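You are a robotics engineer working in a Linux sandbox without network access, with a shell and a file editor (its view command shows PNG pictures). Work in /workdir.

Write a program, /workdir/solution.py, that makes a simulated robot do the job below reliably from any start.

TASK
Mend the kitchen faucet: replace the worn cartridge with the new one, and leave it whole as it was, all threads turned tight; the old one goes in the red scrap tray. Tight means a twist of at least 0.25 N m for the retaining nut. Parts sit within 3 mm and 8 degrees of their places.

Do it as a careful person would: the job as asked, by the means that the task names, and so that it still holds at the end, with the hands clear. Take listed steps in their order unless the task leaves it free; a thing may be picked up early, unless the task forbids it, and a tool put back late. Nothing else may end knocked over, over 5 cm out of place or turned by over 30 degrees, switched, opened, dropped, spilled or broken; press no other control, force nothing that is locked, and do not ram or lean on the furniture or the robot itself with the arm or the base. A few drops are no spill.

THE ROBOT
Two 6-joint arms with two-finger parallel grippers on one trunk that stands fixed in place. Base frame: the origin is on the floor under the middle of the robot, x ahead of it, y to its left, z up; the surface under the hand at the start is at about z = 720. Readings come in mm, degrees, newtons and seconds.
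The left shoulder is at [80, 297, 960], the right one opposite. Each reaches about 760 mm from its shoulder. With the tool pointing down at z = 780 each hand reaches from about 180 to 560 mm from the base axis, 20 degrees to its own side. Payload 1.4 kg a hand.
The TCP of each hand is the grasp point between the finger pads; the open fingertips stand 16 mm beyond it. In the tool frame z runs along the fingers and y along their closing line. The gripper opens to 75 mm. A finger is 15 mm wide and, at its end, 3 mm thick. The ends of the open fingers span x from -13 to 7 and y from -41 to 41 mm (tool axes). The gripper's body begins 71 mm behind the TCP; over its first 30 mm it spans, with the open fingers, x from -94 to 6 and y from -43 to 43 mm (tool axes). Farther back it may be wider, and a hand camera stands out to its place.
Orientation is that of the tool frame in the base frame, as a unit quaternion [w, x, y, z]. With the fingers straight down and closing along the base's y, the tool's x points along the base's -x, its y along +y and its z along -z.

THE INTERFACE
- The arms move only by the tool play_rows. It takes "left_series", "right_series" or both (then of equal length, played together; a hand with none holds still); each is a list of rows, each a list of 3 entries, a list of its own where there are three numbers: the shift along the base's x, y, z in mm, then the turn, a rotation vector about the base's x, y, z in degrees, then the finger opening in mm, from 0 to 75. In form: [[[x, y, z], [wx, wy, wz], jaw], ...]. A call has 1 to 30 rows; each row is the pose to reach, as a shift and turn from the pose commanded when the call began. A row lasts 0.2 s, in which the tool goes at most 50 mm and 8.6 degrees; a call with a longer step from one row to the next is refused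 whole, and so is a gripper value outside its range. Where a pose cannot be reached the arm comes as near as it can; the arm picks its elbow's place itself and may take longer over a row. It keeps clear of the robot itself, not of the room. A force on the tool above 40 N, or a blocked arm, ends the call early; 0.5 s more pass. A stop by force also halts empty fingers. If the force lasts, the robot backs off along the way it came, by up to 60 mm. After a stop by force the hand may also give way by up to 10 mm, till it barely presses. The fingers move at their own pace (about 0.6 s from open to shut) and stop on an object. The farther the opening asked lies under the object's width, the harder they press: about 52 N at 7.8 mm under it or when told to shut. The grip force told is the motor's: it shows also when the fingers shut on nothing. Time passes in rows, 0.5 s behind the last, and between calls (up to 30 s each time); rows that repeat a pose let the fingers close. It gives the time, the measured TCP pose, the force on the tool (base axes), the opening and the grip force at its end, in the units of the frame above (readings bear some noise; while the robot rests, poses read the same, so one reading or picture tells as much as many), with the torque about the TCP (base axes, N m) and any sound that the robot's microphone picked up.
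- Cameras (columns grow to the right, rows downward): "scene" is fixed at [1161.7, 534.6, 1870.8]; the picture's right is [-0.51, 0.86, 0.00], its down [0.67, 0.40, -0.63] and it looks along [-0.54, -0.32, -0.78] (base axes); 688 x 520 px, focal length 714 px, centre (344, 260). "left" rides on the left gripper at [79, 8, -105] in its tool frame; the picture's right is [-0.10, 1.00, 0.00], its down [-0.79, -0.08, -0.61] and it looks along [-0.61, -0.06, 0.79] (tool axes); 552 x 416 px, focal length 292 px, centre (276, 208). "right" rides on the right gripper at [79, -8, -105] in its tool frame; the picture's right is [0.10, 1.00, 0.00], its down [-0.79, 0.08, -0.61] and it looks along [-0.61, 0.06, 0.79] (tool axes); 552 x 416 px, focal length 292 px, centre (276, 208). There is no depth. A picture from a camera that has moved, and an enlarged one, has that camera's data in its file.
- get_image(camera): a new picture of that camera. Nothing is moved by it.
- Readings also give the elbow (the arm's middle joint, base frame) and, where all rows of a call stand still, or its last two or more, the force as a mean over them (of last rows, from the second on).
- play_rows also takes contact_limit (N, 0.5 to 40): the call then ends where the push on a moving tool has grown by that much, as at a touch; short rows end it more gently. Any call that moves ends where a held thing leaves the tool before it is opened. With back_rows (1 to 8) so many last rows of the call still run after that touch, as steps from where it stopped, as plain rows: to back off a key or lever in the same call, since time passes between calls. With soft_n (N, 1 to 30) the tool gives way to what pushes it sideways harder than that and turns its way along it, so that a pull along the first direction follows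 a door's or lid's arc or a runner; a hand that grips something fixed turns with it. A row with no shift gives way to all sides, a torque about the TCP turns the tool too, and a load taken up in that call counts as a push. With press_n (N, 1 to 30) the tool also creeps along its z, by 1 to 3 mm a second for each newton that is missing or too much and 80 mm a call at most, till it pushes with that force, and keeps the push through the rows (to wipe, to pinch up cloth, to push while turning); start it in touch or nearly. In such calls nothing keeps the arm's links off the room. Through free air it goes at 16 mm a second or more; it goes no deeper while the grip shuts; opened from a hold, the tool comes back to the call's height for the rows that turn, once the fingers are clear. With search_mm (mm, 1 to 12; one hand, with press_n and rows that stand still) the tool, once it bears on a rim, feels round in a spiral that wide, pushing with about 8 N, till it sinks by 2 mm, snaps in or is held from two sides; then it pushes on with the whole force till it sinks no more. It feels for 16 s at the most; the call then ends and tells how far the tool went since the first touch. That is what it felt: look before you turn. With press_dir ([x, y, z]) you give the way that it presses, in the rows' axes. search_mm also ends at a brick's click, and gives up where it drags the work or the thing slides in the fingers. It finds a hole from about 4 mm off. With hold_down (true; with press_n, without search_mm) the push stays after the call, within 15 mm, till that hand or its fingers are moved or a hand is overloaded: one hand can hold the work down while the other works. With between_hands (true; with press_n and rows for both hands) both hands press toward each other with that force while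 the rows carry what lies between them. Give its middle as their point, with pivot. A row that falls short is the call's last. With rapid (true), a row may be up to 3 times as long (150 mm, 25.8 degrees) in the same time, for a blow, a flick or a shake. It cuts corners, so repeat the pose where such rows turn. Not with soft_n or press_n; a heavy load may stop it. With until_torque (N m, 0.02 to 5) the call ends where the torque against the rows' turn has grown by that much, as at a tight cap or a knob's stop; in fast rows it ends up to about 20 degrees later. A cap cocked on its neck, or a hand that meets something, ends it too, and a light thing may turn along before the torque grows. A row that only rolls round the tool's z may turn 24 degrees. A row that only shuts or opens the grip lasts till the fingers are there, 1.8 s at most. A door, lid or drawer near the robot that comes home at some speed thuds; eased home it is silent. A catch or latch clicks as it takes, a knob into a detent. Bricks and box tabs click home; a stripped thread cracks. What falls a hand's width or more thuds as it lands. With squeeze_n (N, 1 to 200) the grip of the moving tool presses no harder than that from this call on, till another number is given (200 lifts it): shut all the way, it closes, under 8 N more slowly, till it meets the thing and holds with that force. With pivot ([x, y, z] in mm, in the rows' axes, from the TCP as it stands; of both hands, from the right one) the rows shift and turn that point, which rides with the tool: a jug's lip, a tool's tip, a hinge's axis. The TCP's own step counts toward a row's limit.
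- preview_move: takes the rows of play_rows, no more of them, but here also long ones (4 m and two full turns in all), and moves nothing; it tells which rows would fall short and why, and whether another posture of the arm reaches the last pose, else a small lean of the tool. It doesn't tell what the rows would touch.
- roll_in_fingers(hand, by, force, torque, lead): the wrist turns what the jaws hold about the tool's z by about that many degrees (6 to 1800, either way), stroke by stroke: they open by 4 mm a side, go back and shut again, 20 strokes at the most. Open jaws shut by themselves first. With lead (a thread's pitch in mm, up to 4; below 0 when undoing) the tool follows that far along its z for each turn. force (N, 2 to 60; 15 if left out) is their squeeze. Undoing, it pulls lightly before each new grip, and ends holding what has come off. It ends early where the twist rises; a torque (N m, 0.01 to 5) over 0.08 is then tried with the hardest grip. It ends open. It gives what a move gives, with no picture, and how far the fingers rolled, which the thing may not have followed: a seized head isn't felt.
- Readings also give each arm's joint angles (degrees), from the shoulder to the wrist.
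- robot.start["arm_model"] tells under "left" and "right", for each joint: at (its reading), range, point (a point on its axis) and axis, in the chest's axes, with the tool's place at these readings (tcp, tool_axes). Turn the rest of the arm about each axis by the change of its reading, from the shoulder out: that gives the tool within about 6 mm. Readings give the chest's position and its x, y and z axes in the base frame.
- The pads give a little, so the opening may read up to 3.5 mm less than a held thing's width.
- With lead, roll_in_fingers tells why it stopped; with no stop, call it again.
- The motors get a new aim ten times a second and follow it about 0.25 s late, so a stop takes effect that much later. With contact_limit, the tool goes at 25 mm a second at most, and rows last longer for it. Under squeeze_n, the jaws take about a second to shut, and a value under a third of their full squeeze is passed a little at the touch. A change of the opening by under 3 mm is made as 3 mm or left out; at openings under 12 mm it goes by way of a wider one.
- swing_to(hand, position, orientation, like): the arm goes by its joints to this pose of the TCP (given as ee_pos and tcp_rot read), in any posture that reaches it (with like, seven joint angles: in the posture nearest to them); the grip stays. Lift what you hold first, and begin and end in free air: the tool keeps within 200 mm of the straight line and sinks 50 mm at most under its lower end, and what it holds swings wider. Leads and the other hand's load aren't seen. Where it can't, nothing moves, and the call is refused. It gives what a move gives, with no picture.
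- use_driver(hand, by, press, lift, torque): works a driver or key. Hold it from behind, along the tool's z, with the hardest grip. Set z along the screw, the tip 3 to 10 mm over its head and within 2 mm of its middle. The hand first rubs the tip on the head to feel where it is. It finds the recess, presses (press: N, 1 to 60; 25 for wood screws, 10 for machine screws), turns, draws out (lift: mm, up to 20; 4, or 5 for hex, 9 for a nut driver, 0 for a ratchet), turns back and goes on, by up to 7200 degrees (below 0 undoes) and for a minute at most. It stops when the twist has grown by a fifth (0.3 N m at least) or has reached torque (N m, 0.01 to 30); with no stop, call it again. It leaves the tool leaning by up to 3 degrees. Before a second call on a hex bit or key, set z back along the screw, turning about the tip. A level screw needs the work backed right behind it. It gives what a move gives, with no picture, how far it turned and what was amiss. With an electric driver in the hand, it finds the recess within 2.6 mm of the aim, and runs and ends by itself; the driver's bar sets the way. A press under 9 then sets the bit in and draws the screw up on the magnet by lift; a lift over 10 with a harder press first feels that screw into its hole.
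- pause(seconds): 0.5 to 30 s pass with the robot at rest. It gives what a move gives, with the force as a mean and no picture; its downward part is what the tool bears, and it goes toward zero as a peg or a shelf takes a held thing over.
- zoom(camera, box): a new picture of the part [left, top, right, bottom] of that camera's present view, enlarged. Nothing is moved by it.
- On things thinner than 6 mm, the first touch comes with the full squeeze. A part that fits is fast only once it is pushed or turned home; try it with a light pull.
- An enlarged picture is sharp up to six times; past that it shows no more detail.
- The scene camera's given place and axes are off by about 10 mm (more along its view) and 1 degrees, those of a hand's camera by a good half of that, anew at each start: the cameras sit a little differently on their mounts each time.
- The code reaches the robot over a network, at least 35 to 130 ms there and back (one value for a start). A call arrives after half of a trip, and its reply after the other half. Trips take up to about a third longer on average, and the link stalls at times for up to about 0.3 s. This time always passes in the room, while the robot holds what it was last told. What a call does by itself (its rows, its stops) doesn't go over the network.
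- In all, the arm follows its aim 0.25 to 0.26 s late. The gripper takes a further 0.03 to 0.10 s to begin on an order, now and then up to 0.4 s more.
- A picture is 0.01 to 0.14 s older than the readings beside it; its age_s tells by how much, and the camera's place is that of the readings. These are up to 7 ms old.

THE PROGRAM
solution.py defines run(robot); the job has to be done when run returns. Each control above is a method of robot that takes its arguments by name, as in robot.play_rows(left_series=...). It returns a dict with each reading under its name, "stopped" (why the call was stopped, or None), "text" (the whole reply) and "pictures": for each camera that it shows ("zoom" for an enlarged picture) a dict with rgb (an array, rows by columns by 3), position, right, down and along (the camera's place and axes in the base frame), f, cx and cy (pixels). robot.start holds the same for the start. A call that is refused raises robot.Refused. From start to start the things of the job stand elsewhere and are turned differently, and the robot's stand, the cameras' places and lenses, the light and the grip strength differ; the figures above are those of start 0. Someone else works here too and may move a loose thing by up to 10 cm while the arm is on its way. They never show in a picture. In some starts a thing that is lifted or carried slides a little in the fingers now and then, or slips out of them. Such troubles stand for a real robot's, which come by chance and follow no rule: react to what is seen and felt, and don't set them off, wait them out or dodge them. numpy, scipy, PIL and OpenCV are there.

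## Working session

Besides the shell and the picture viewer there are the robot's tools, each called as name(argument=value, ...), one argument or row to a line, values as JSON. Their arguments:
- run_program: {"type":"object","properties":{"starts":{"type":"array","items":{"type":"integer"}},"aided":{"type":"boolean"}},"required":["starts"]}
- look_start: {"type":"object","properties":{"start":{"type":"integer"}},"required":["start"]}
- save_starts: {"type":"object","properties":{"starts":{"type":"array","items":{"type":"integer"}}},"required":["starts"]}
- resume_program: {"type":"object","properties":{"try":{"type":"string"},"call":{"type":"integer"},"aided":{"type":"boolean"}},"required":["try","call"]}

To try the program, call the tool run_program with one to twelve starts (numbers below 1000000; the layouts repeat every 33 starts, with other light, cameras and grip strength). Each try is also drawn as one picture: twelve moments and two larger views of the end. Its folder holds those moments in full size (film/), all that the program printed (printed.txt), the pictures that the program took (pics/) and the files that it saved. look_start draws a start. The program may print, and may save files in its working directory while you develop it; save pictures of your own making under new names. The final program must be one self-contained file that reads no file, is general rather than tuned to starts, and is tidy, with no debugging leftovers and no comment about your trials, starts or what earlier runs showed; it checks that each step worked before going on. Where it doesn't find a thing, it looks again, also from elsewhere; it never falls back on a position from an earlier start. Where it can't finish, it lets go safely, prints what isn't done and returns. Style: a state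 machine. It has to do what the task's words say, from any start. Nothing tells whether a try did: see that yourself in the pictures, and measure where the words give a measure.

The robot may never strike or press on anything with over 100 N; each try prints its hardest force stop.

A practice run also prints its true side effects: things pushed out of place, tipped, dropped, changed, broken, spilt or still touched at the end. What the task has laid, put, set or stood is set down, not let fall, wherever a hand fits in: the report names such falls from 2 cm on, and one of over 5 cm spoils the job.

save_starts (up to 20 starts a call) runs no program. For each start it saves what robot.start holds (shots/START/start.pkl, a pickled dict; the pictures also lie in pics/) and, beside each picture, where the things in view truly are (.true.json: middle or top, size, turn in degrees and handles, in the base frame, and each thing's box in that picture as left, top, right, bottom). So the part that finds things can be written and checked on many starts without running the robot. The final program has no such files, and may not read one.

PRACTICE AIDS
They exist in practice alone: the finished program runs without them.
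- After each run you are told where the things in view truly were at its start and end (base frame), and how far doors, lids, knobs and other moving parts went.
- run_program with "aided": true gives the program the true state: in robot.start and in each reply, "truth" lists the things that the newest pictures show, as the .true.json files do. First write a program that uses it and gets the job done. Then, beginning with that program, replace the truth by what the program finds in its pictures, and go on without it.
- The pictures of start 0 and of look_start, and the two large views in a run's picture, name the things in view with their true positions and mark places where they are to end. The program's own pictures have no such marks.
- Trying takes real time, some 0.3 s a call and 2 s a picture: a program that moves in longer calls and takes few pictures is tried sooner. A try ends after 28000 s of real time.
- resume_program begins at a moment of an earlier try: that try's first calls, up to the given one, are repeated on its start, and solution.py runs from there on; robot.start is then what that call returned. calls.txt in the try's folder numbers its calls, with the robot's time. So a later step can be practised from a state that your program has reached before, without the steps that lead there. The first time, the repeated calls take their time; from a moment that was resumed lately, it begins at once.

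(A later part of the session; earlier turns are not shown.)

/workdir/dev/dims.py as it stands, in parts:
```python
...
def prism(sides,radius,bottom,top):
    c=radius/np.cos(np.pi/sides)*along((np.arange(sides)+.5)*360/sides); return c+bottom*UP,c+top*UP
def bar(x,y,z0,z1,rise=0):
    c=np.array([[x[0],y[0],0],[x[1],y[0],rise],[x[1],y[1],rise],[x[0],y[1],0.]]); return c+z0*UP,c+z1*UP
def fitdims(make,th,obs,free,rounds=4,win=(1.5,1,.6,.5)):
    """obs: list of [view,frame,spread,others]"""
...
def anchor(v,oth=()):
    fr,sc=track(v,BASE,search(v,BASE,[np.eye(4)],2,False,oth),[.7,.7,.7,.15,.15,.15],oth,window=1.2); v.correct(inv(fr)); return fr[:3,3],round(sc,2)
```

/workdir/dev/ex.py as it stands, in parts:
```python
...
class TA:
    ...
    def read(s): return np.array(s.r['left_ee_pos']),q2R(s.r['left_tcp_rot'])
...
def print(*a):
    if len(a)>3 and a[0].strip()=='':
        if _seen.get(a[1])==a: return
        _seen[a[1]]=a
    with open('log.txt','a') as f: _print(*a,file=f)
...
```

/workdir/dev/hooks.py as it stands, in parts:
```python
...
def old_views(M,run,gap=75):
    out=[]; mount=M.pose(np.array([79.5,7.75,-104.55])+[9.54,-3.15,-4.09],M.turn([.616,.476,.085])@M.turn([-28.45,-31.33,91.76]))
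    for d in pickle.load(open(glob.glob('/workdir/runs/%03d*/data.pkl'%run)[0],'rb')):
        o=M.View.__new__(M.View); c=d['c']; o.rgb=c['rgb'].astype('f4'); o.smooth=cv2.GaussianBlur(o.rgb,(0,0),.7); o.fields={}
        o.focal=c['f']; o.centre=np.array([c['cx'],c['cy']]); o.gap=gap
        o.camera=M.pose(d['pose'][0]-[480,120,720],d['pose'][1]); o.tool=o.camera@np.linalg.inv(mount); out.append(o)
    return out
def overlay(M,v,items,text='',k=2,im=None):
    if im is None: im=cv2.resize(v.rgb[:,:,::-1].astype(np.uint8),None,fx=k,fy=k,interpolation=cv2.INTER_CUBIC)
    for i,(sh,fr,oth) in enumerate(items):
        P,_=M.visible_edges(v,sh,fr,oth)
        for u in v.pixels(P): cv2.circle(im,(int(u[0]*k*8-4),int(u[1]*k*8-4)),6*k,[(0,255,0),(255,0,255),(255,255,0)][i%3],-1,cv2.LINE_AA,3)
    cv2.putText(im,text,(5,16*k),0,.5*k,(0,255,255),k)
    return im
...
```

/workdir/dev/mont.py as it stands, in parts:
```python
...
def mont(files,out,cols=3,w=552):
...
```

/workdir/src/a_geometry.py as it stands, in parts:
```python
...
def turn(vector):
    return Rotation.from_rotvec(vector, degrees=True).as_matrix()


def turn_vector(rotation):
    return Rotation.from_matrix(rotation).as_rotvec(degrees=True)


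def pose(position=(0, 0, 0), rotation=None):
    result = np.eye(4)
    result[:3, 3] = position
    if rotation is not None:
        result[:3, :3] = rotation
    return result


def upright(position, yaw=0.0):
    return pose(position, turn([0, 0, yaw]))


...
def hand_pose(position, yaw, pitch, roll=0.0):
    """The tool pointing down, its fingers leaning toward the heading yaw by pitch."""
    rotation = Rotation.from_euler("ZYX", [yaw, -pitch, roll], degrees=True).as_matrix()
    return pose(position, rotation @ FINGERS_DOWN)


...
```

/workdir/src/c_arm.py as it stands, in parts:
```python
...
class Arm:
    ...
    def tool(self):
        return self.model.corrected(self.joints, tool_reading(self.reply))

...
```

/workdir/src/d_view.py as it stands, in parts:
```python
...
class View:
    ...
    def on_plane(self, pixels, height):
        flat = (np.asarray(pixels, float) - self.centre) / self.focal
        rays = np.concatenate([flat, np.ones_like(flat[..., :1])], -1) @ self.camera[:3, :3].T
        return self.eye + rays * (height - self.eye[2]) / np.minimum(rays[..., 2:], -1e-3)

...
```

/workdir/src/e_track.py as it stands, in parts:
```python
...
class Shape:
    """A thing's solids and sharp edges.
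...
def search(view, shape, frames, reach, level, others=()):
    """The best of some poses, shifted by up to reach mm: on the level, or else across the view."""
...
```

View /workdir/tmp/m.png

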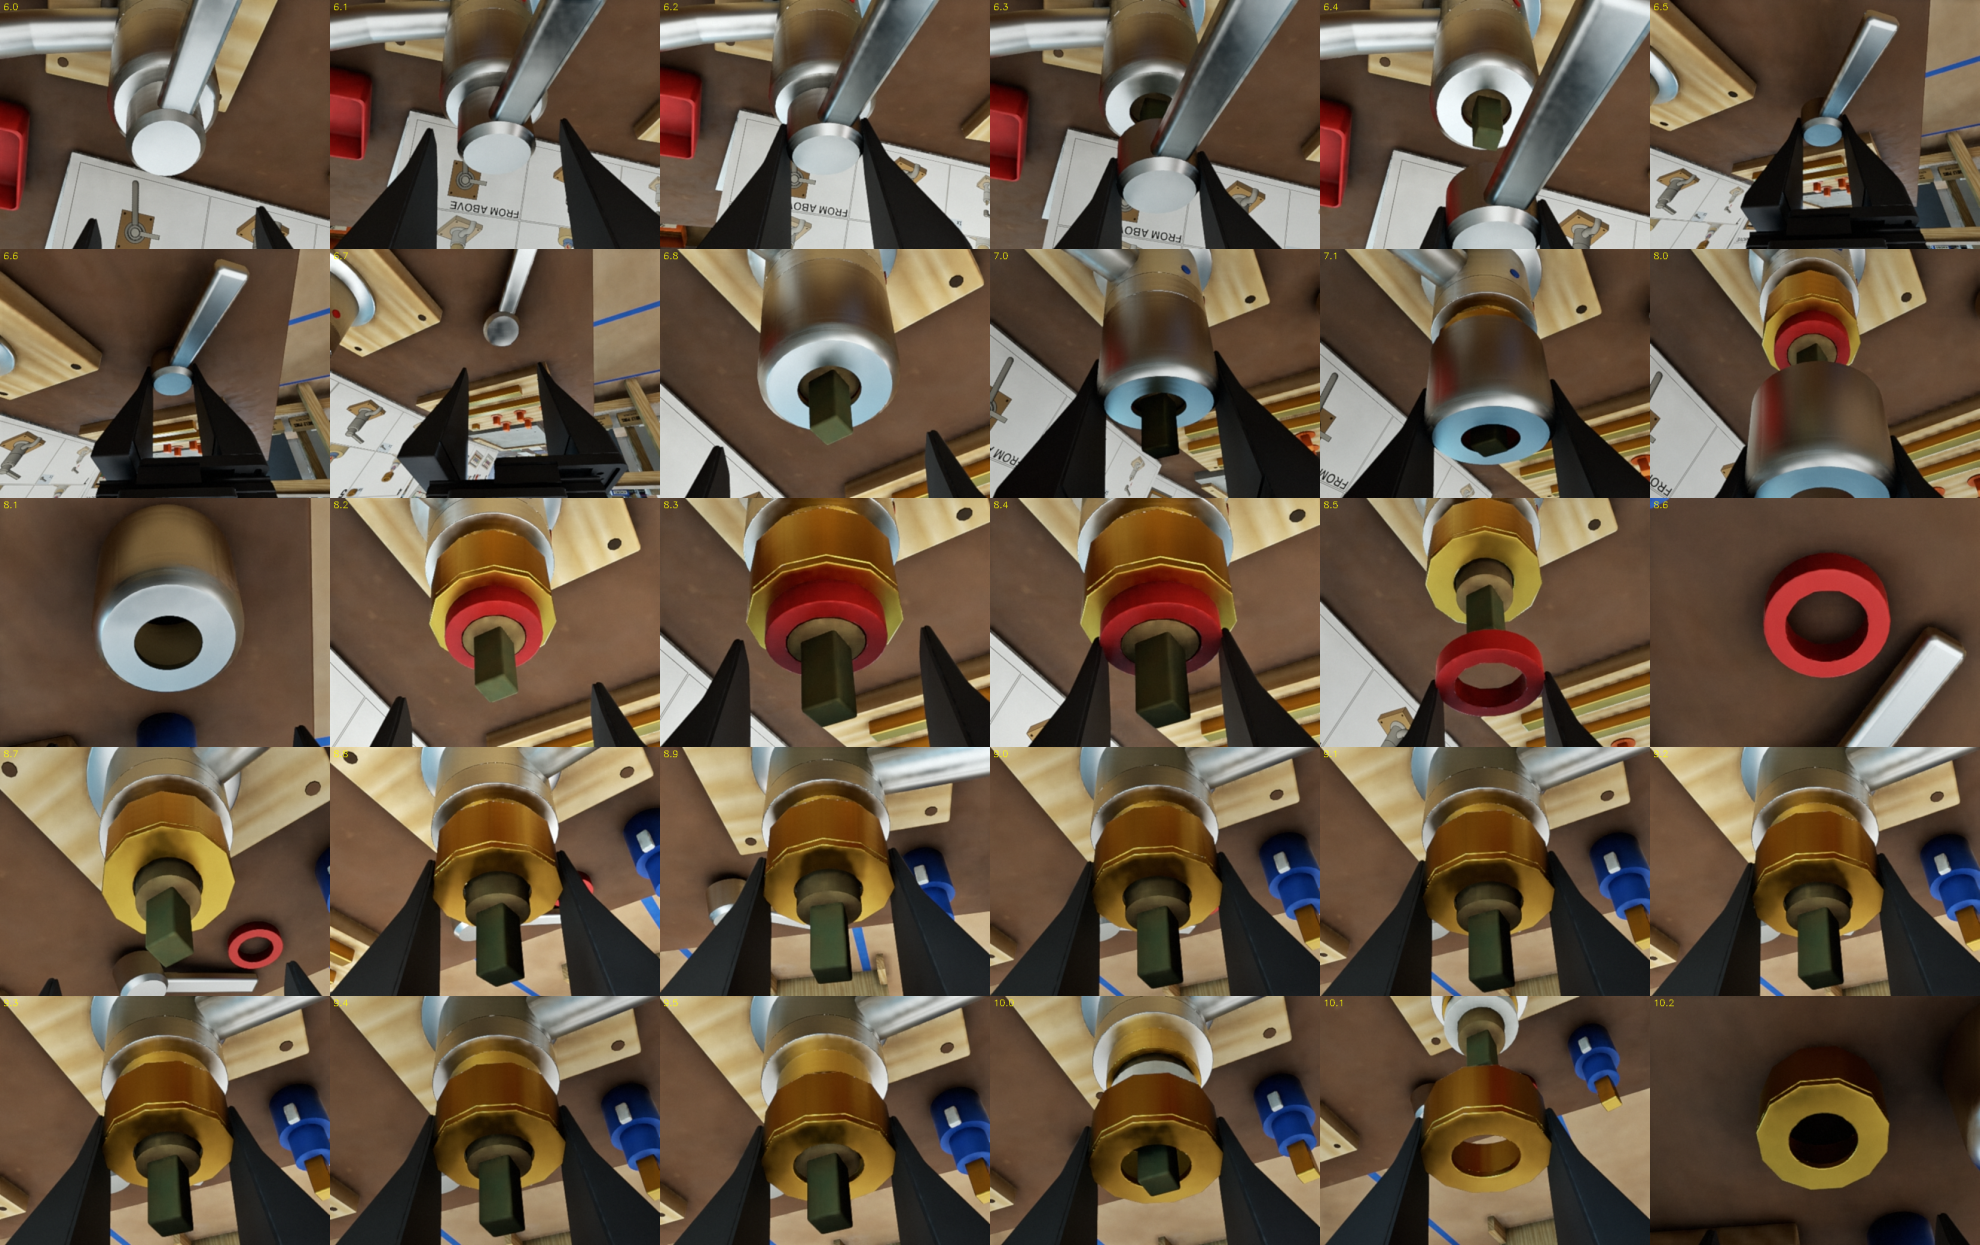

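View /workdir/tmp/m2.png

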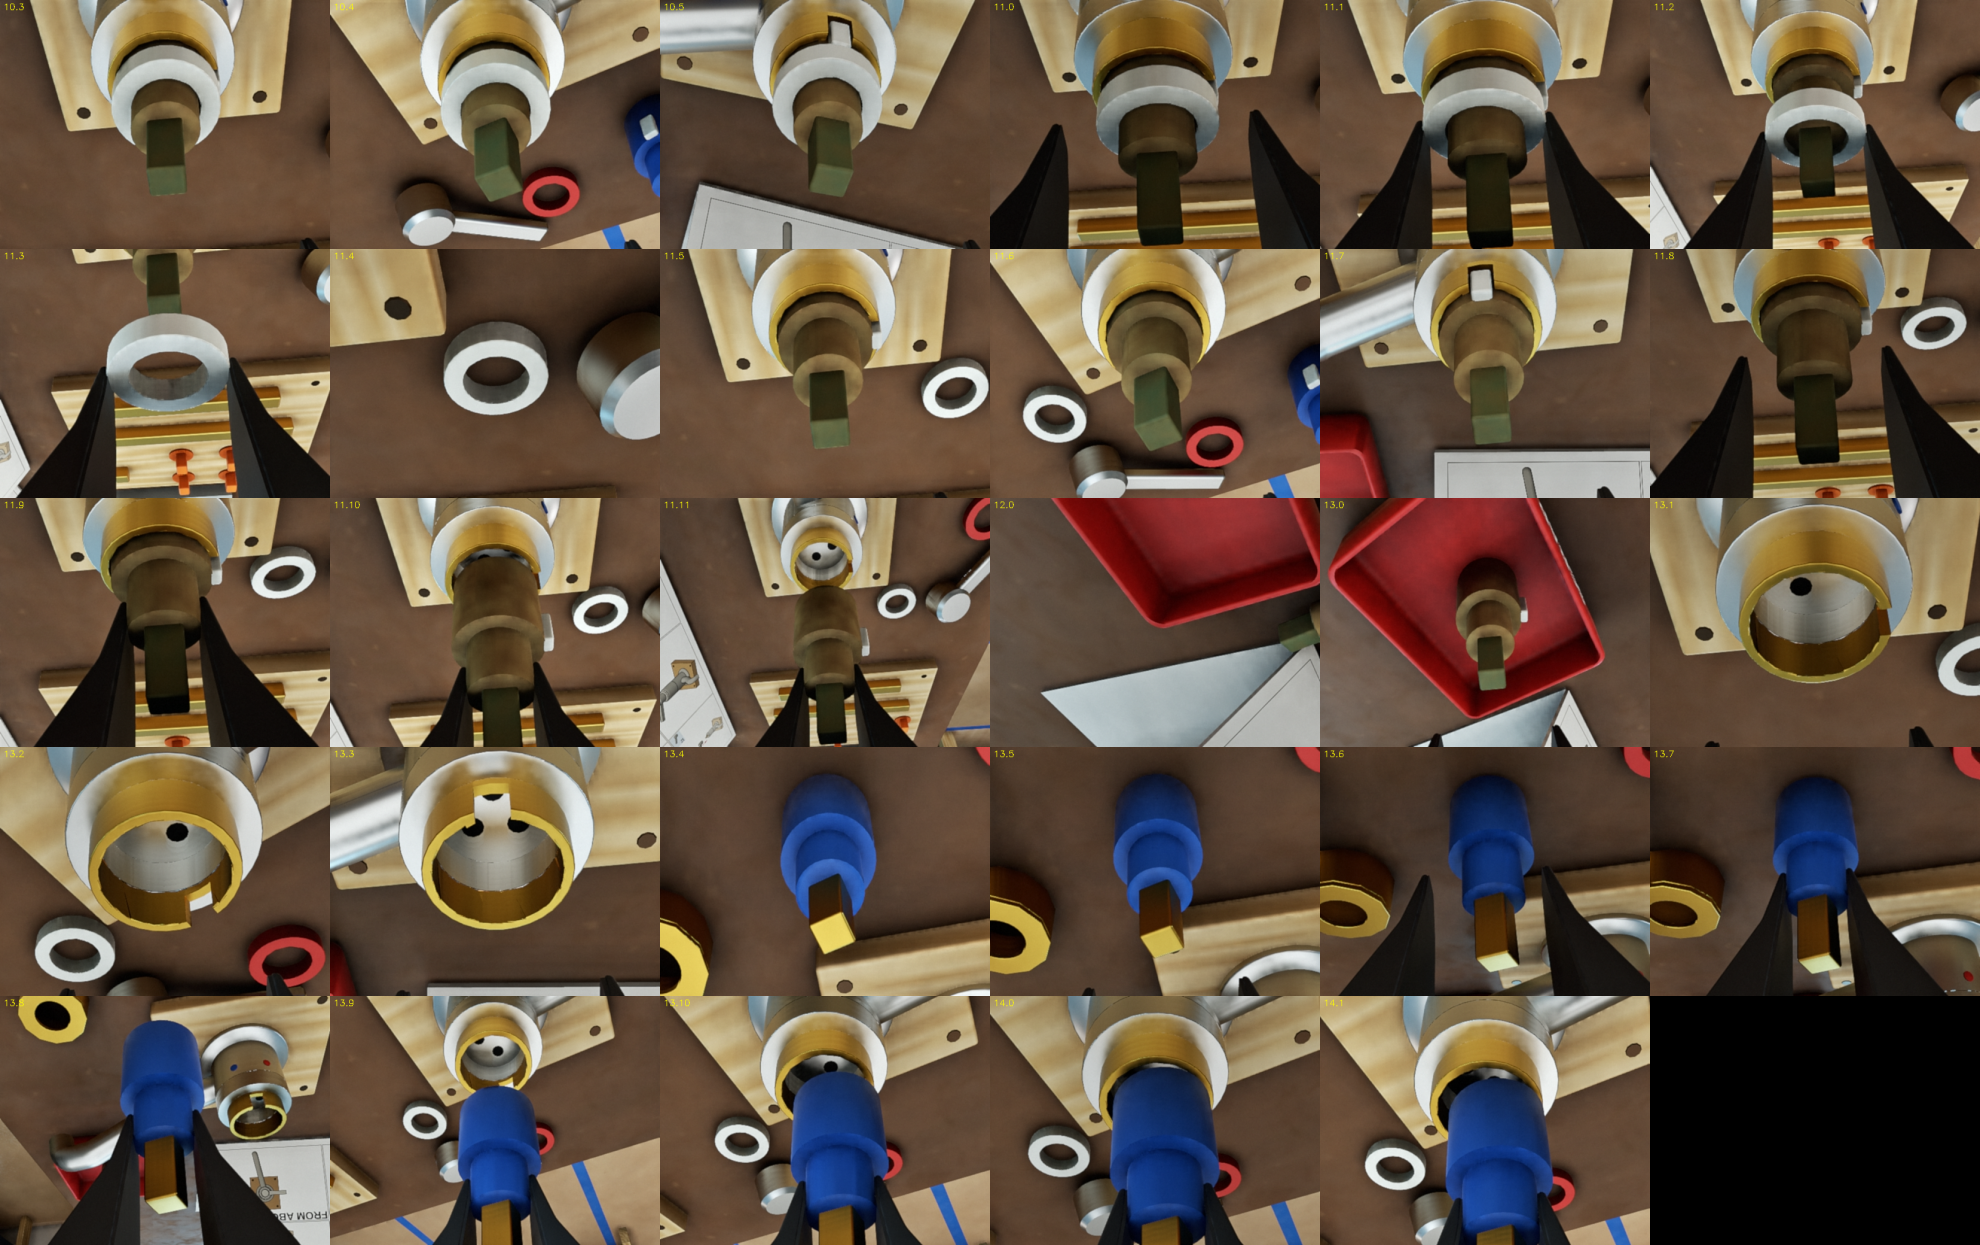

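```bash
cd /workdir; cat > tmp/d3.py <<'E'
exec(open('/workdir/dev/dims.py').read())
NECK=Shape(tubes=[(0,27.9,24,74),(18,20.8,74,88)],circles=[(3.73,*h) for h in BOARD_HOLES]+[(38.1,0,0,19),(27.7,0,0,73.9),(20.66,0,0,74)],blocks=[bar((-69.5,69.5),(-59.5,59.5),0,17.9)])
def cart(br,bz,bcr,nr,nz,ncr,sw,sz,kw,kr,k0,k1,fr):
    return Shape(tubes=[(0,br,0,bz),(0,nr,bz,nz)],circles=[(fr,0,0,0),(bcr,0,0,bz),(nr,0,0,bz),(ncr,0,0,nz)],blocks=[prism(4,sw,nz,sz),bar((17,kr),(-kw,kw),k0,k1)])
th=dict(br=17.5,bz=34,bcr=17.3,nr=12,nz=55,ncr=11.8,sw=5.5,sz=80,kw=3.2,kr=20.5,k0=21,k1=33,fr=17.3)
V11=old_views(M,11); V13=old_views(M,13); obs=[]
C=upright([0,0,60],90); N=[(NECK,np.eye(4))]
for v in V11[5:8]:
    print(anchor(v,[(cart(**th),C)])); obs.append([v,C,[.5,.5,.1,.5,.5,3],N])
for v in V11[9:12]: v.gap=22.6
for v,z in ((V11[10],85),(V11[11],120)):
    print(anchor(v,[(cart(**th),upright([0,0,z]))])); obs.append([v,search(v,cart(**th),[upright([0,0,z+d],90) for d in range(-10,11,3)],5,False),[2,2,2,2,2,3],()])
V13[6].gap=45; V13[7].gap=V13[8].gap=22.6
for v in V13[4:8]:
    obs.append([v,search(v,cart(**th),[upright([-55,113,0],y-90) for y in (10,15,20)],8,True),[2,2,1,.3,.3,3],()])
th=fitdims(cart,th,obs,list(th))
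for o in obs: print(o[1][:3,3],turn_vector(o[1][:3,:3]))
mont([overlay(M,o[0],[(cart(**th),o[1],o[3])]) for o in obs],'tmp/m.png',3,660)
E
python3 tmp/d3.py
```

```text
(array([-0.49,  0.56, -0.1 ]), np.float64(0.9))
(array([-0.5 ,  0.19, -0.15]), np.float64(0.87))
(array([ 0.18,  0.27, -0.12]), np.float64(0.82))
(array([-0.35,  0.23,  0.47]), np.float64(0.89))
(array([-0.25, -0.12,  0.51]), np.float64(0.88))
{'br': (17.65, 0.03), 'bz': (32.76, 0.11), 'bcr': (17.63, 0.02), 'nr': (12.06, 0.02), 'nz': (53.94, 0.12), 'ncr': (12.07, 0.02), 'sw': (5.85, 0.02), 'sz': (78.63, 0.14), 'kw': (3.54, 0.05), 'kr': (20.7, 0.06), 'k0': (19.68, 0.23), 'k1': (32.4, 0.18), 'fr': (17.69, 0.05)}
scores [0.78 0.79 0.77 0.63 0.65 0.82 0.83 0.75 0.73]
[ 1.08  0.13 60.03] [-0.44 -0.09 90.68]
[ 0.32  0.95 60.04] [ 0.07 -0.06 88.9 ]
[-0.26 -0.38 60.03] [ 0.17  0.34 89.62]
[ 0.18  0.7  92.21] [ 0.03  0.02 90.89]
[ -0.34   1.   130.93] [ 0.17 -0.02 90.86]
[-54.97 114.39   0.5 ] [ -0.34  -0.02 -77.11]
[-54.63 114.81   0.47] [ -0.36  -0.14 -77.2 ]
[-53.29 113.98   0.56] [ -0.08  -0.38 -76.58]
[-55.26 113.04   0.64] [  0.33  -0.65 -77.45]
```

View /workdir/tmp/m.png

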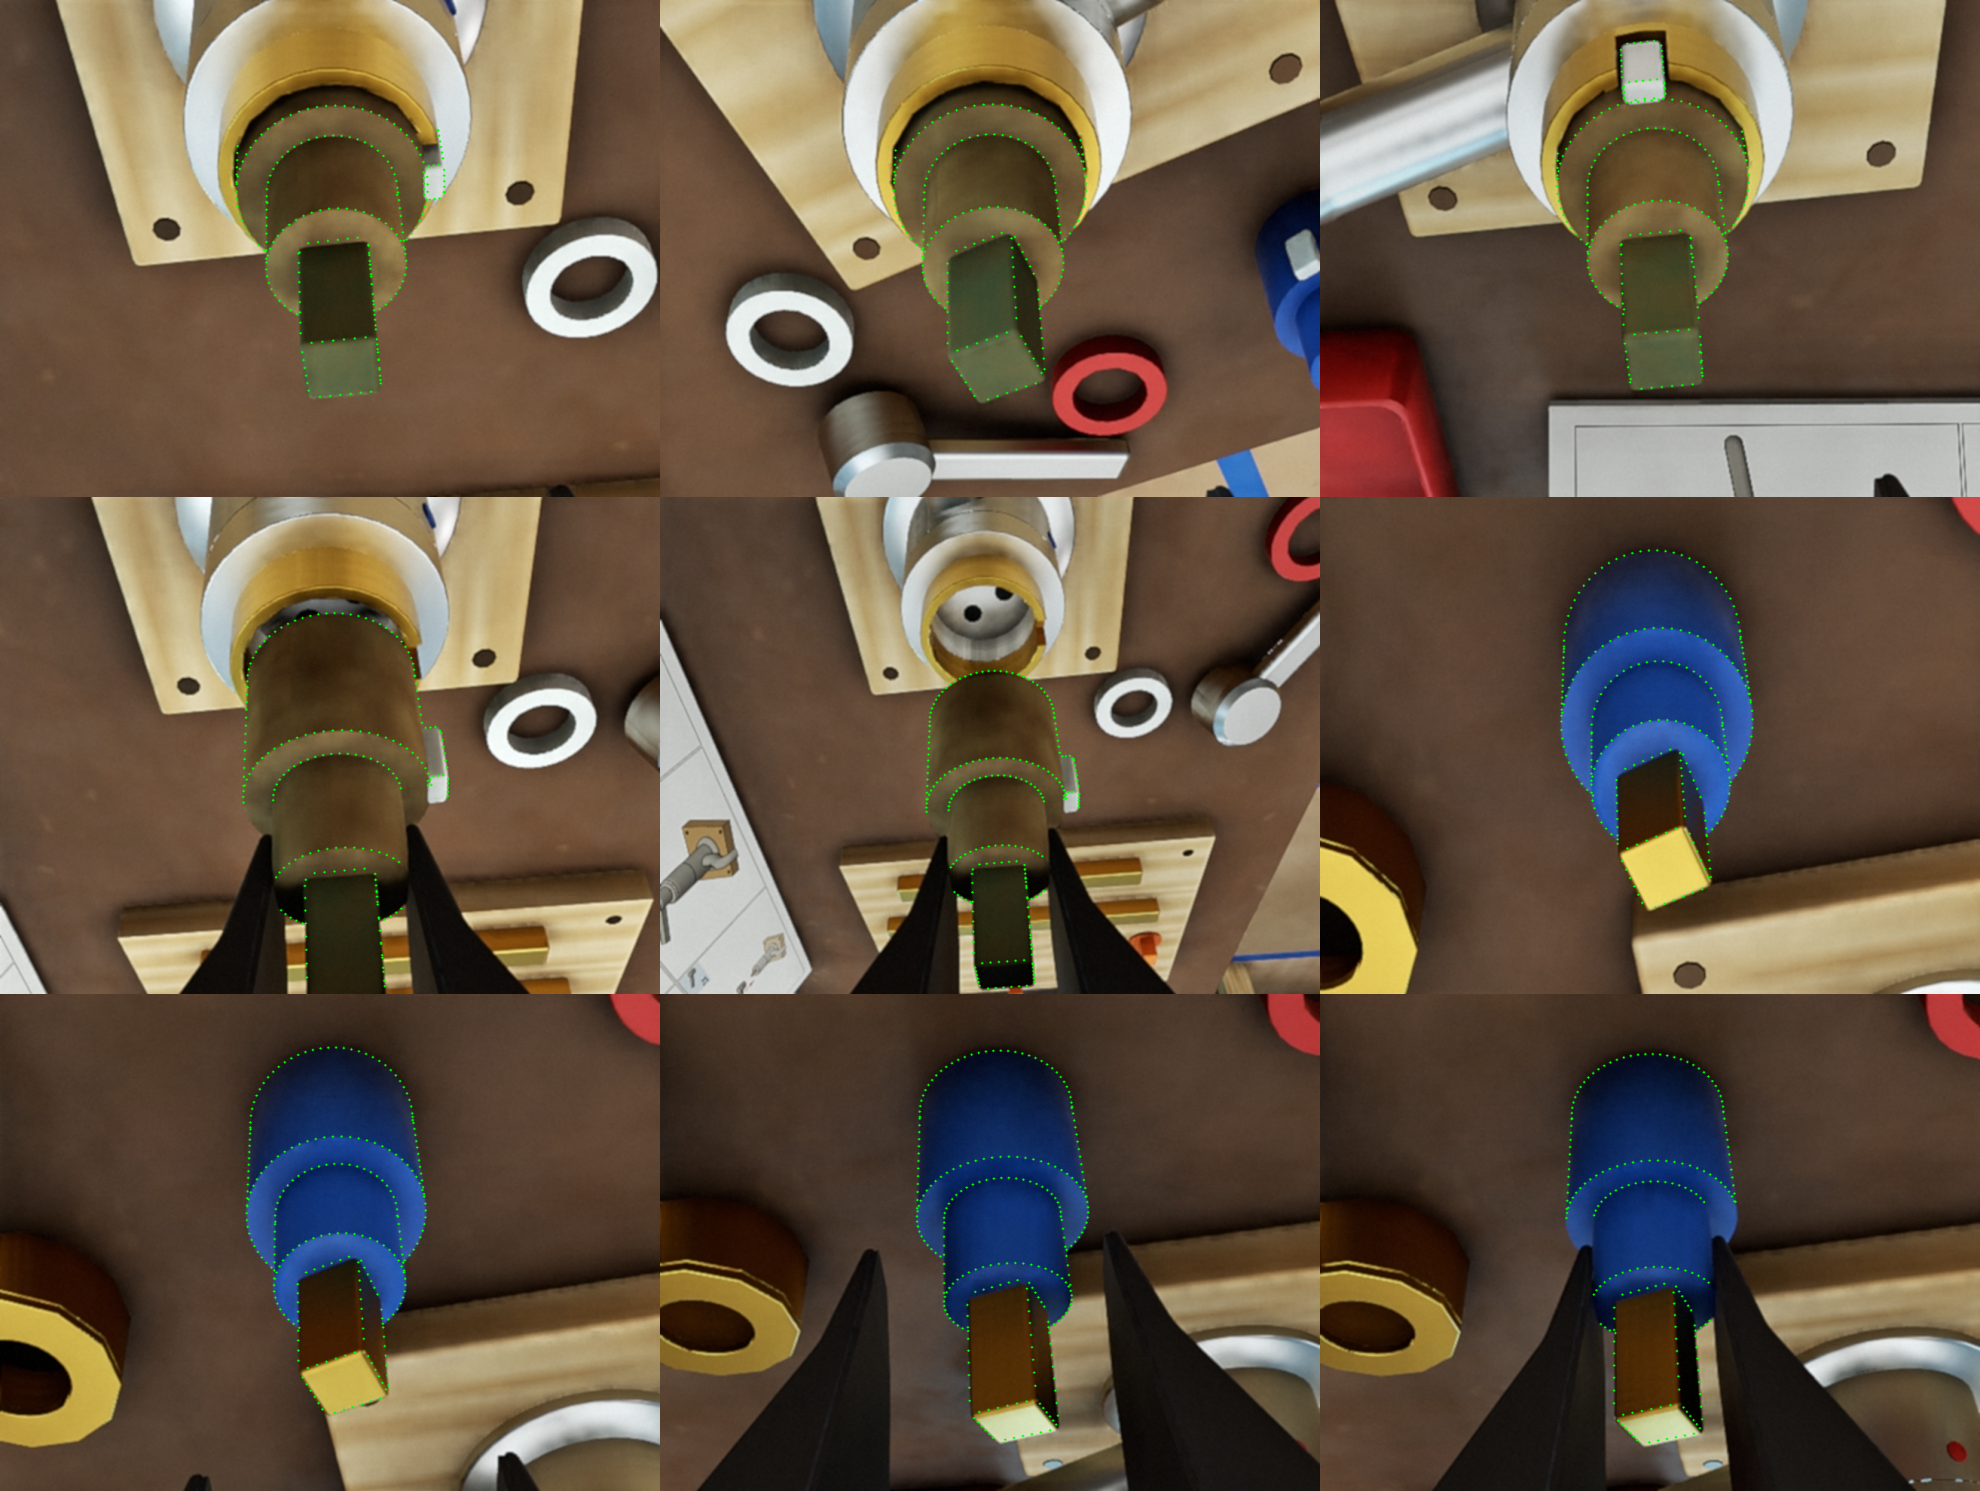

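```bash
cd /workdir; cat >> dev/dims.py <<'E'

NECK=Shape(tubes=[(0,27.9,24,74),(18,20.8,74,88)],circles=[(3.73,*h) for h in BOARD_HOLES]+[(38.1,0,0,19),(27.7,0,0,73.9),(20.66,0,0,74)],blocks=[bar((-69.5,69.5),(-59.5,59.5),0,17.9)])
E
cat > tmp/d3.py <<'E'
exec(open('/workdir/dev/dims.py').read())
def cart(br,bz,bcr,nr,nz,ncr,sw,sz,kw,kr,k0,k1,fr,fz,nf):
    return Shape(tubes=[(0,br,0,34),(0,nr,34,55)],circles=[(fr,0,0,fz),(bcr,0,0,bz),(nr,0,0,nf),(ncr,0,0,nz)],blocks=[prism(4,sw,nz,sz),bar((17,kr),(-kw,kw),k0,k1)])
th=dict(br=17.5,bz=34,bcr=17.3,nr=12,nz=55,ncr=11.8,sw=5.8,sz=79.8,kw=3.5,kr=20.5,k0=21,k1=33,fr=17.3,fz=.5,nf=34)
V11=old_views(M,11); V13=old_views(M,13); obs=[]
C=upright([0,0,60],90); N=[(NECK,np.eye(4))]
for v in V11[5:8]:
    print(anchor(v,[(cart(**th),C)])); obs.append([v,C,[.5,.5,.02,.5,.5,3],N])
for v in V11[9:12]: v.gap=22.6
for v,z in ((V11[10],85),(V11[11],120)):
    print(anchor(v,[(cart(**th),upright([0,0,z]))])); obs.append([v,search(v,cart(**th),[upright([0,0,z+d],90) for d in range(-10,11,3)],5,False),[2,2,2,2,2,3],()])
V13[6].gap=45; V13[7].gap=V13[8].gap=22.6
for v in V13[4:8]:
    obs.append([v,search(v,cart(**th),[upright([-55,113,0],y-90) for y in (10,15,20)],8,True),[2,2,1,.3,.3,3],()])
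th=fitdims(cart,th,obs,[k for k in th if k not in('sz',)],win=(1.5,1,.6,.5,.5,.5))
for o in obs: print(o[1][:3,3],turn_vector(o[1][:3,:3]))
CART=cart(**th); CO=[(CART,C)]
# nylon
def ring(ro,ri,h,rt,rb,zb): return Shape(tubes=[(ri,ro,0,9)],circles=[(rt,0,0,h),(ri,0,0,h),(rb,0,0,zb),(ri,0,0,zb)])
V10=old_views(M,10); V8=old_views(M,8); V9=old_views(M,9,48.5); ims=[]
th=dict(ro=19.5,ri=12.5,h=9,rt=19.4,rb=19.4,zb=0.); obs=[]
for v in V10[3:6]:
    print(anchor(v,CO+[(ring(**th),upright([0,0,94]))])); obs.append([v,upright([0,0,94]),[.5,.5,.05,.1,.1,.1],CO])
V11[3].gap=V11[2].gap=37.8
v=V11[3]; obs.append([v,search(v,ring(**th),[v.tool@inv(hand_pose([0,0,17],0,16))],6,False),[2,2,2,3,3,.1],()])
v=V11[4]; obs.append([v,search(v,ring(**th),[upright(v.on_plane([280,215],5)*[1,1,0])],10,True),[2,2,1,.3,.3,.1],()])
th=fitdims(ring,th,obs,['ro','ri','rt','rb','zb'])
for o in obs: print(o[1][:3,3],turn_vector(o[1][:3,:3]))
ims+=[overlay(M,o[0],[(ring(**th),o[1],o[3])]) for o in obs[1:]]
th=dict(ro=19,ri=12.5,h=9,rt=18.9,rb=18.9,zb=0.); obs=[]
V8[3].gap=55; V8[4].gap=V8[5].gap=36.3
for v in V8[2:4]:
    print(anchor(v,CO+[(ring(**th),upright([0,0,106]))])); obs.append([v,upright([0,0,106]),[.5,.5,.05,.1,.1,.1],CO])
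v=V8[5]; obs.append([v,search(v,ring(**th),[pose(v.tool[:3,3]-[0,0,17])],6,False),[2,2,2,3,3,.1],()])
v=V8[6]; obs.append([v,search(v,ring(**th),[upright(v.on_plane([280,200],5)*[1,1,0])],10,True),[2,2,1,.3,.3,.1],()])
th=fitdims(ring,th,obs,['ro','ri','rt','rb','zb'])
for o in obs: print(o[1][:3,3],turn_vector(o[1][:3,:3]))
ims+=[overlay(M,o[0],[(ring(**th),o[1],o[3])]) for o in obs]
def nut(r,z0,z1,hr,hz): return Shape(circles=[(hr,0,0,hz)],blocks=[prism(12,r,z0,z1)])
th=dict(r=24.2,z0=0,z1=25,hr=13,hz=25); obs=[]
for v in V8[7:10]:
    print(anchor(v,CO+[(nut(**th),upright([0,0,81]))])); obs.append([v,search(v,nut(**th),[upright([0,0,81],y) for y in range(0,30,3)],1,True,CO),[.5,.5,.1,.1,.1,3],CO])
V10[1].gap=48.5
v=V10[1]; obs.append([v,search(v,nut(**th),[upright(v.tool[:3,3]-[0,0,21],y) for y in range(0,30,3)],6,False),[2,2,2,3,3,3],()])
v=V10[2]; obs.append([v,search(v,nut(**th),[upright(v.on_plane([290,230],20)*[1,1,0],y) for y in range(0,30,3)],10,True),[2,2,1,.3,.3,3],()])
th=fitdims(nut,th,obs,['r','z0','z1','hr'])
for o in obs: print(o[1][:3,3],turn_vector(o[1][:3,:3]))
ims+=[overlay(M,o[0],[(nut(**th),o[1],o[3])]) for o in obs if o is not obs[2]]
mont(ims,'tmp/m.png',4,500)
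E
python3 tmp/d3.py
```

```text
(array([-0.49,  0.56, -0.1 ]), np.float64(0.9))
(array([-0.5 ,  0.19, -0.15]), np.float64(0.87))
(array([ 0.18,  0.27, -0.12]), np.float64(0.82))
(array([-0.35,  0.23,  0.47]), np.float64(0.89))
(array([-0.25, -0.12,  0.51]), np.float64(0.88))
{'br': (17.46, 0.04), 'bz': (34.46, 0.12), 'bcr': (17.45, 0.03), 'nr': (11.94, 0.03), 'nz': (55.4, 0.08), 'ncr': (11.96, 0.02), 'sw': (5.79, 0.02), 'kw': (3.51, 0.05), 'kr': (20.48, 0.06), 'k0': (21.52, 0.25), 'k1': (34.05, 0.18), 'fr': (17.49, 0.05), 'fz': (2.14, 0.22), 'nf': (34.49, 0.13)}
scores [0.76 0.79 0.77 0.62 0.64 0.82 0.83 0.75 0.73]
[-0.06  0.13 60.02] [-0.36  0.05 90.67]
[-0.13 -0.06 60.  ] [ 0.04  0.08 88.97]
[-0.22  0.69 60.01] [ 0.22  0.28 89.63]
[-1.05  0.72 91.63] [ 0.2   0.19 90.63]
[ -1.6    1.05 130.42] [ 0.29  0.09 90.68]
[-54.84 115.46   1.04] [ -0.27   0.01 -77.23]
[-54.49 115.96   0.47] [ -0.26  -0.08 -77.32]
[-53.16 115.25   0.14] [ -0.    -0.32 -76.96]
[-55.11 114.34   0.19] [  0.43  -0.57 -77.46]
(array([-1.03, -0.28, -0.45]), np.float64(0.92))
(array([-0.9 ,  0.15, -0.34]), np.float64(0.89))
(array([-0.01,  0.7 , -0.63]), np.float64(0.82))
{'ro': (19.5, 0.06), 'ri': (12.41, 0.03), 'rt': (19.46, 0.02), 'rb': (19.42, 0.04), 'zb': (0.34, 0.07)}
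scores [0.84 0.86 0.83 0.76 0.94]
[ 0.16  0.67 93.99] [-0.    0.01  0.  ]
[ 0.07  0.63 94.  ] [-0.    0.01  0.  ]
[ 0.05  0.9  94.  ] [-0.02  0.01  0.  ]
[ -1.84   1.2  163.98] [-0.16 -0.16 -0.34]
[99.85 75.66  0.08] [ 0.14 -0.14  0.  ]
(array([-0.93, -0.18, -0.53]), np.float64(0.77))
(array([-0.92, -0.08, -0.46]), np.float64(0.71))
{'ro': (18.87, 0.06), 'ri': (12.51, 0.03), 'rt': (18.91, 0.03), 'rb': (18.84, 0.05), 'zb': (0.46, 0.08)}
scores [0.84 0.74 0.81 0.88]
[  0.14   0.04 106.02] [-0.05 -0.07  0.  ]
[ -0.03   0.09 105.99] [-0.01  0.01  0.  ]
[ -0.15   0.97 153.23] [-0.3  -0.23  0.  ]
[ 18.76 143.14   0.49] [ 0.14 -0.02 -0.  ]
(array([-0.73,  0.06, -0.31]), np.float64(0.81))
(array([-0.18,  0.63,  0.05]), np.float64(0.75))
(array([-0.97, -0.37,  0.15]), np.float64(0.75))
{'r': (24.27, 0.03), 'z0': (0.53, 0.11), 'z1': (24.94, 0.05), 'hr': (12.99, 0.03)}
scores [0.78 0.64 0.68 0.65 0.7 ]
[ 0.   -0.11 81.02] [ 0.02  0.03 14.34]
[-0.06 -0.13 80.98] [ 0.05  0.   14.29]
[-0.01 -0.54 81.04] [0.07 0.04 7.32]
[  1.27   2.39 162.2 ] [1.02 0.04 9.21]
[-138.65   77.78    2.03] [-0.03 -0.23 -0.64]
```

View /workdir/tmp/m.png

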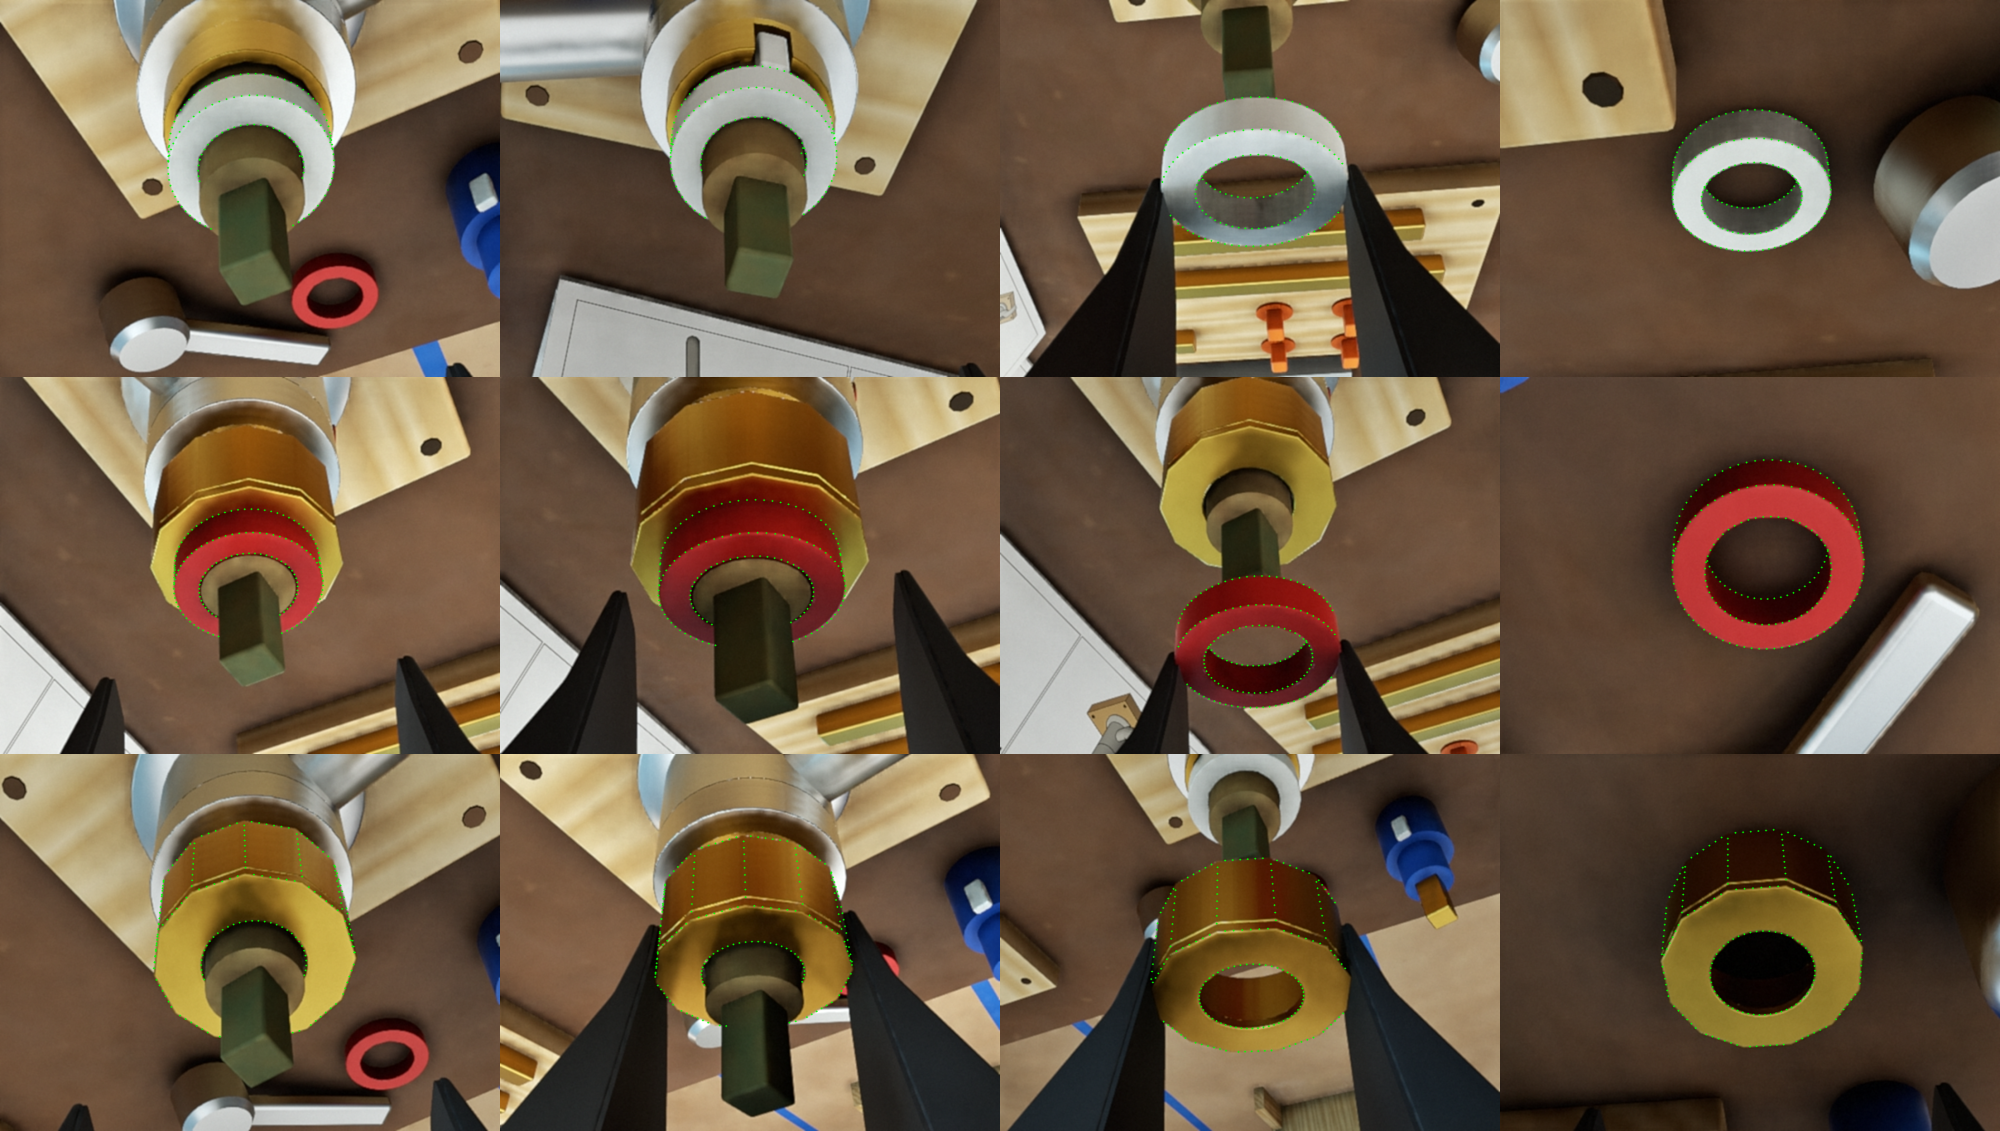

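```bash
cd /workdir; cat > tmp/d4.py <<'E'
exec(open('/workdir/dev/dims.py').read())
DOME=Shape(tubes=[(0,28,0,40),(12.5,24,40,45)],circles=[(24.1,0,0,45),(12.3,0,0,45),(27.8,0,0,0)])
def lever(wr,cr,cz,tr,tz,br,x0,x1,w,z0,z1,rise):
    return Shape(tubes=[(0,wr,0,22.5),(0,15,22.5,26)],circles=[(cr,0,0,cz),(tr,0,0,tz),(br,0,0,0)],blocks=[bar((x0,x1),(-w,w),z0,z1,rise)])
th=dict(wr=18,cr=18,cz=22.5,tr=15,tz=26,br=17.8,x0=16,x1=90,w=7.5,z0=14,z1=21,rise=12)
L=pose([0,0,119],turn([0,0,90])@turn([0,0,0])); D=[(DOME,upright([0,0,74]))]
V6=old_views(M,6); V6[1].gap=60; V6[2].gap=V6[3].gap=V6[4].gap=V6[5].gap=35
obs=[]
for v in V6[:3]:
    print(anchor(v,D+[(lever(**th),L)])); obs.append([v,search(v,lever(**th),[L@pose(rotation=turn([0,p,0])) for p in(-3,0,3)],3,False),[1,1,.5,1.5,1.5,2],()])
for v in (V6[4],V6[5]):
    obs.append([v,search(v,lever(**th),[v.tool@inv(V6[2].tool)@L],4,False),[1,1,1,1.5,1.5,2],()])
V8=old_views(M,8);V10=old_views(M,10);V11=old_views(M,11)
def tipped(p,y): return pose(p,turn([0,0,y]))@pose([18,0,0],turn([0,19,0]))@pose([-18,0,0])
for v,u in ((V10[4],[160,350]),(V11[6],[180,365]),(V6[7],[285,130])):
    anchor(v)
    p=v.on_plane(u,22)*[1,1,0]
    obs.append([v,search(v,lever(**th),[tipped(p,y) for y in range(0,360,4)],14,True),[2,2,1,3,3,3],()])
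th=fitdims(lever,th,obs,['wr','cr','cz','tr','br','x1','w','z0','z1','rise'],win=(2.5,2,1.5,1,.8,.6,.5))
for o in obs: print(o[1][:3,3],Rotation.from_matrix(o[1][:3,:3]).as_euler('ZYX',degrees=True))
mont([overlay(M,o[0],[(lever(**th),o[1],o[3])]) for o in obs],'tmp/m.png',3,660)
E
python3 tmp/d4.py
```

```text
(array([-1.06, -0.78, -0.  ]), np.float64(0.51))
(array([-0.91, -0.71,  0.18]), np.float64(0.39))
(array([-1.04, -0.96,  0.29]), np.float64(0.38))
{'wr': (17.93, 0.05), 'cr': (18.02, 0.05), 'cz': (21.8, 0.06), 'tr': (15.12, 0.04), 'br': (18.07, 0.06), 'x1': (89.61, 0.29), 'w': (6.78, 0.04), 'z0': (14.22, 0.18), 'z1': (21.06, 0.17), 'rise': (12.5, 0.4)}
scores [0.8  0.72 0.7  0.69 0.72 0.77 0.75 0.69]
[  0.45  -0.82 121.46] [89.5   3.39  0.12]
[  0.53  -1.12 121.2 ] [90.06  3.2   0.13]
[  0.5   -0.64 121.71] [90.1   2.75 -0.05]
[  0.44  -1.94 173.18] [90.02  2.97 -0.13]
[103.38 108.52  24.67] [140.13   6.64  -1.61]
[100.92 108.31   5.75] [134.85  18.49   0.67]
[100.86 120.95   5.06] [145.17  17.92   4.33]
[103.06 108.66   7.32] [139.79  18.38   0.11]
```

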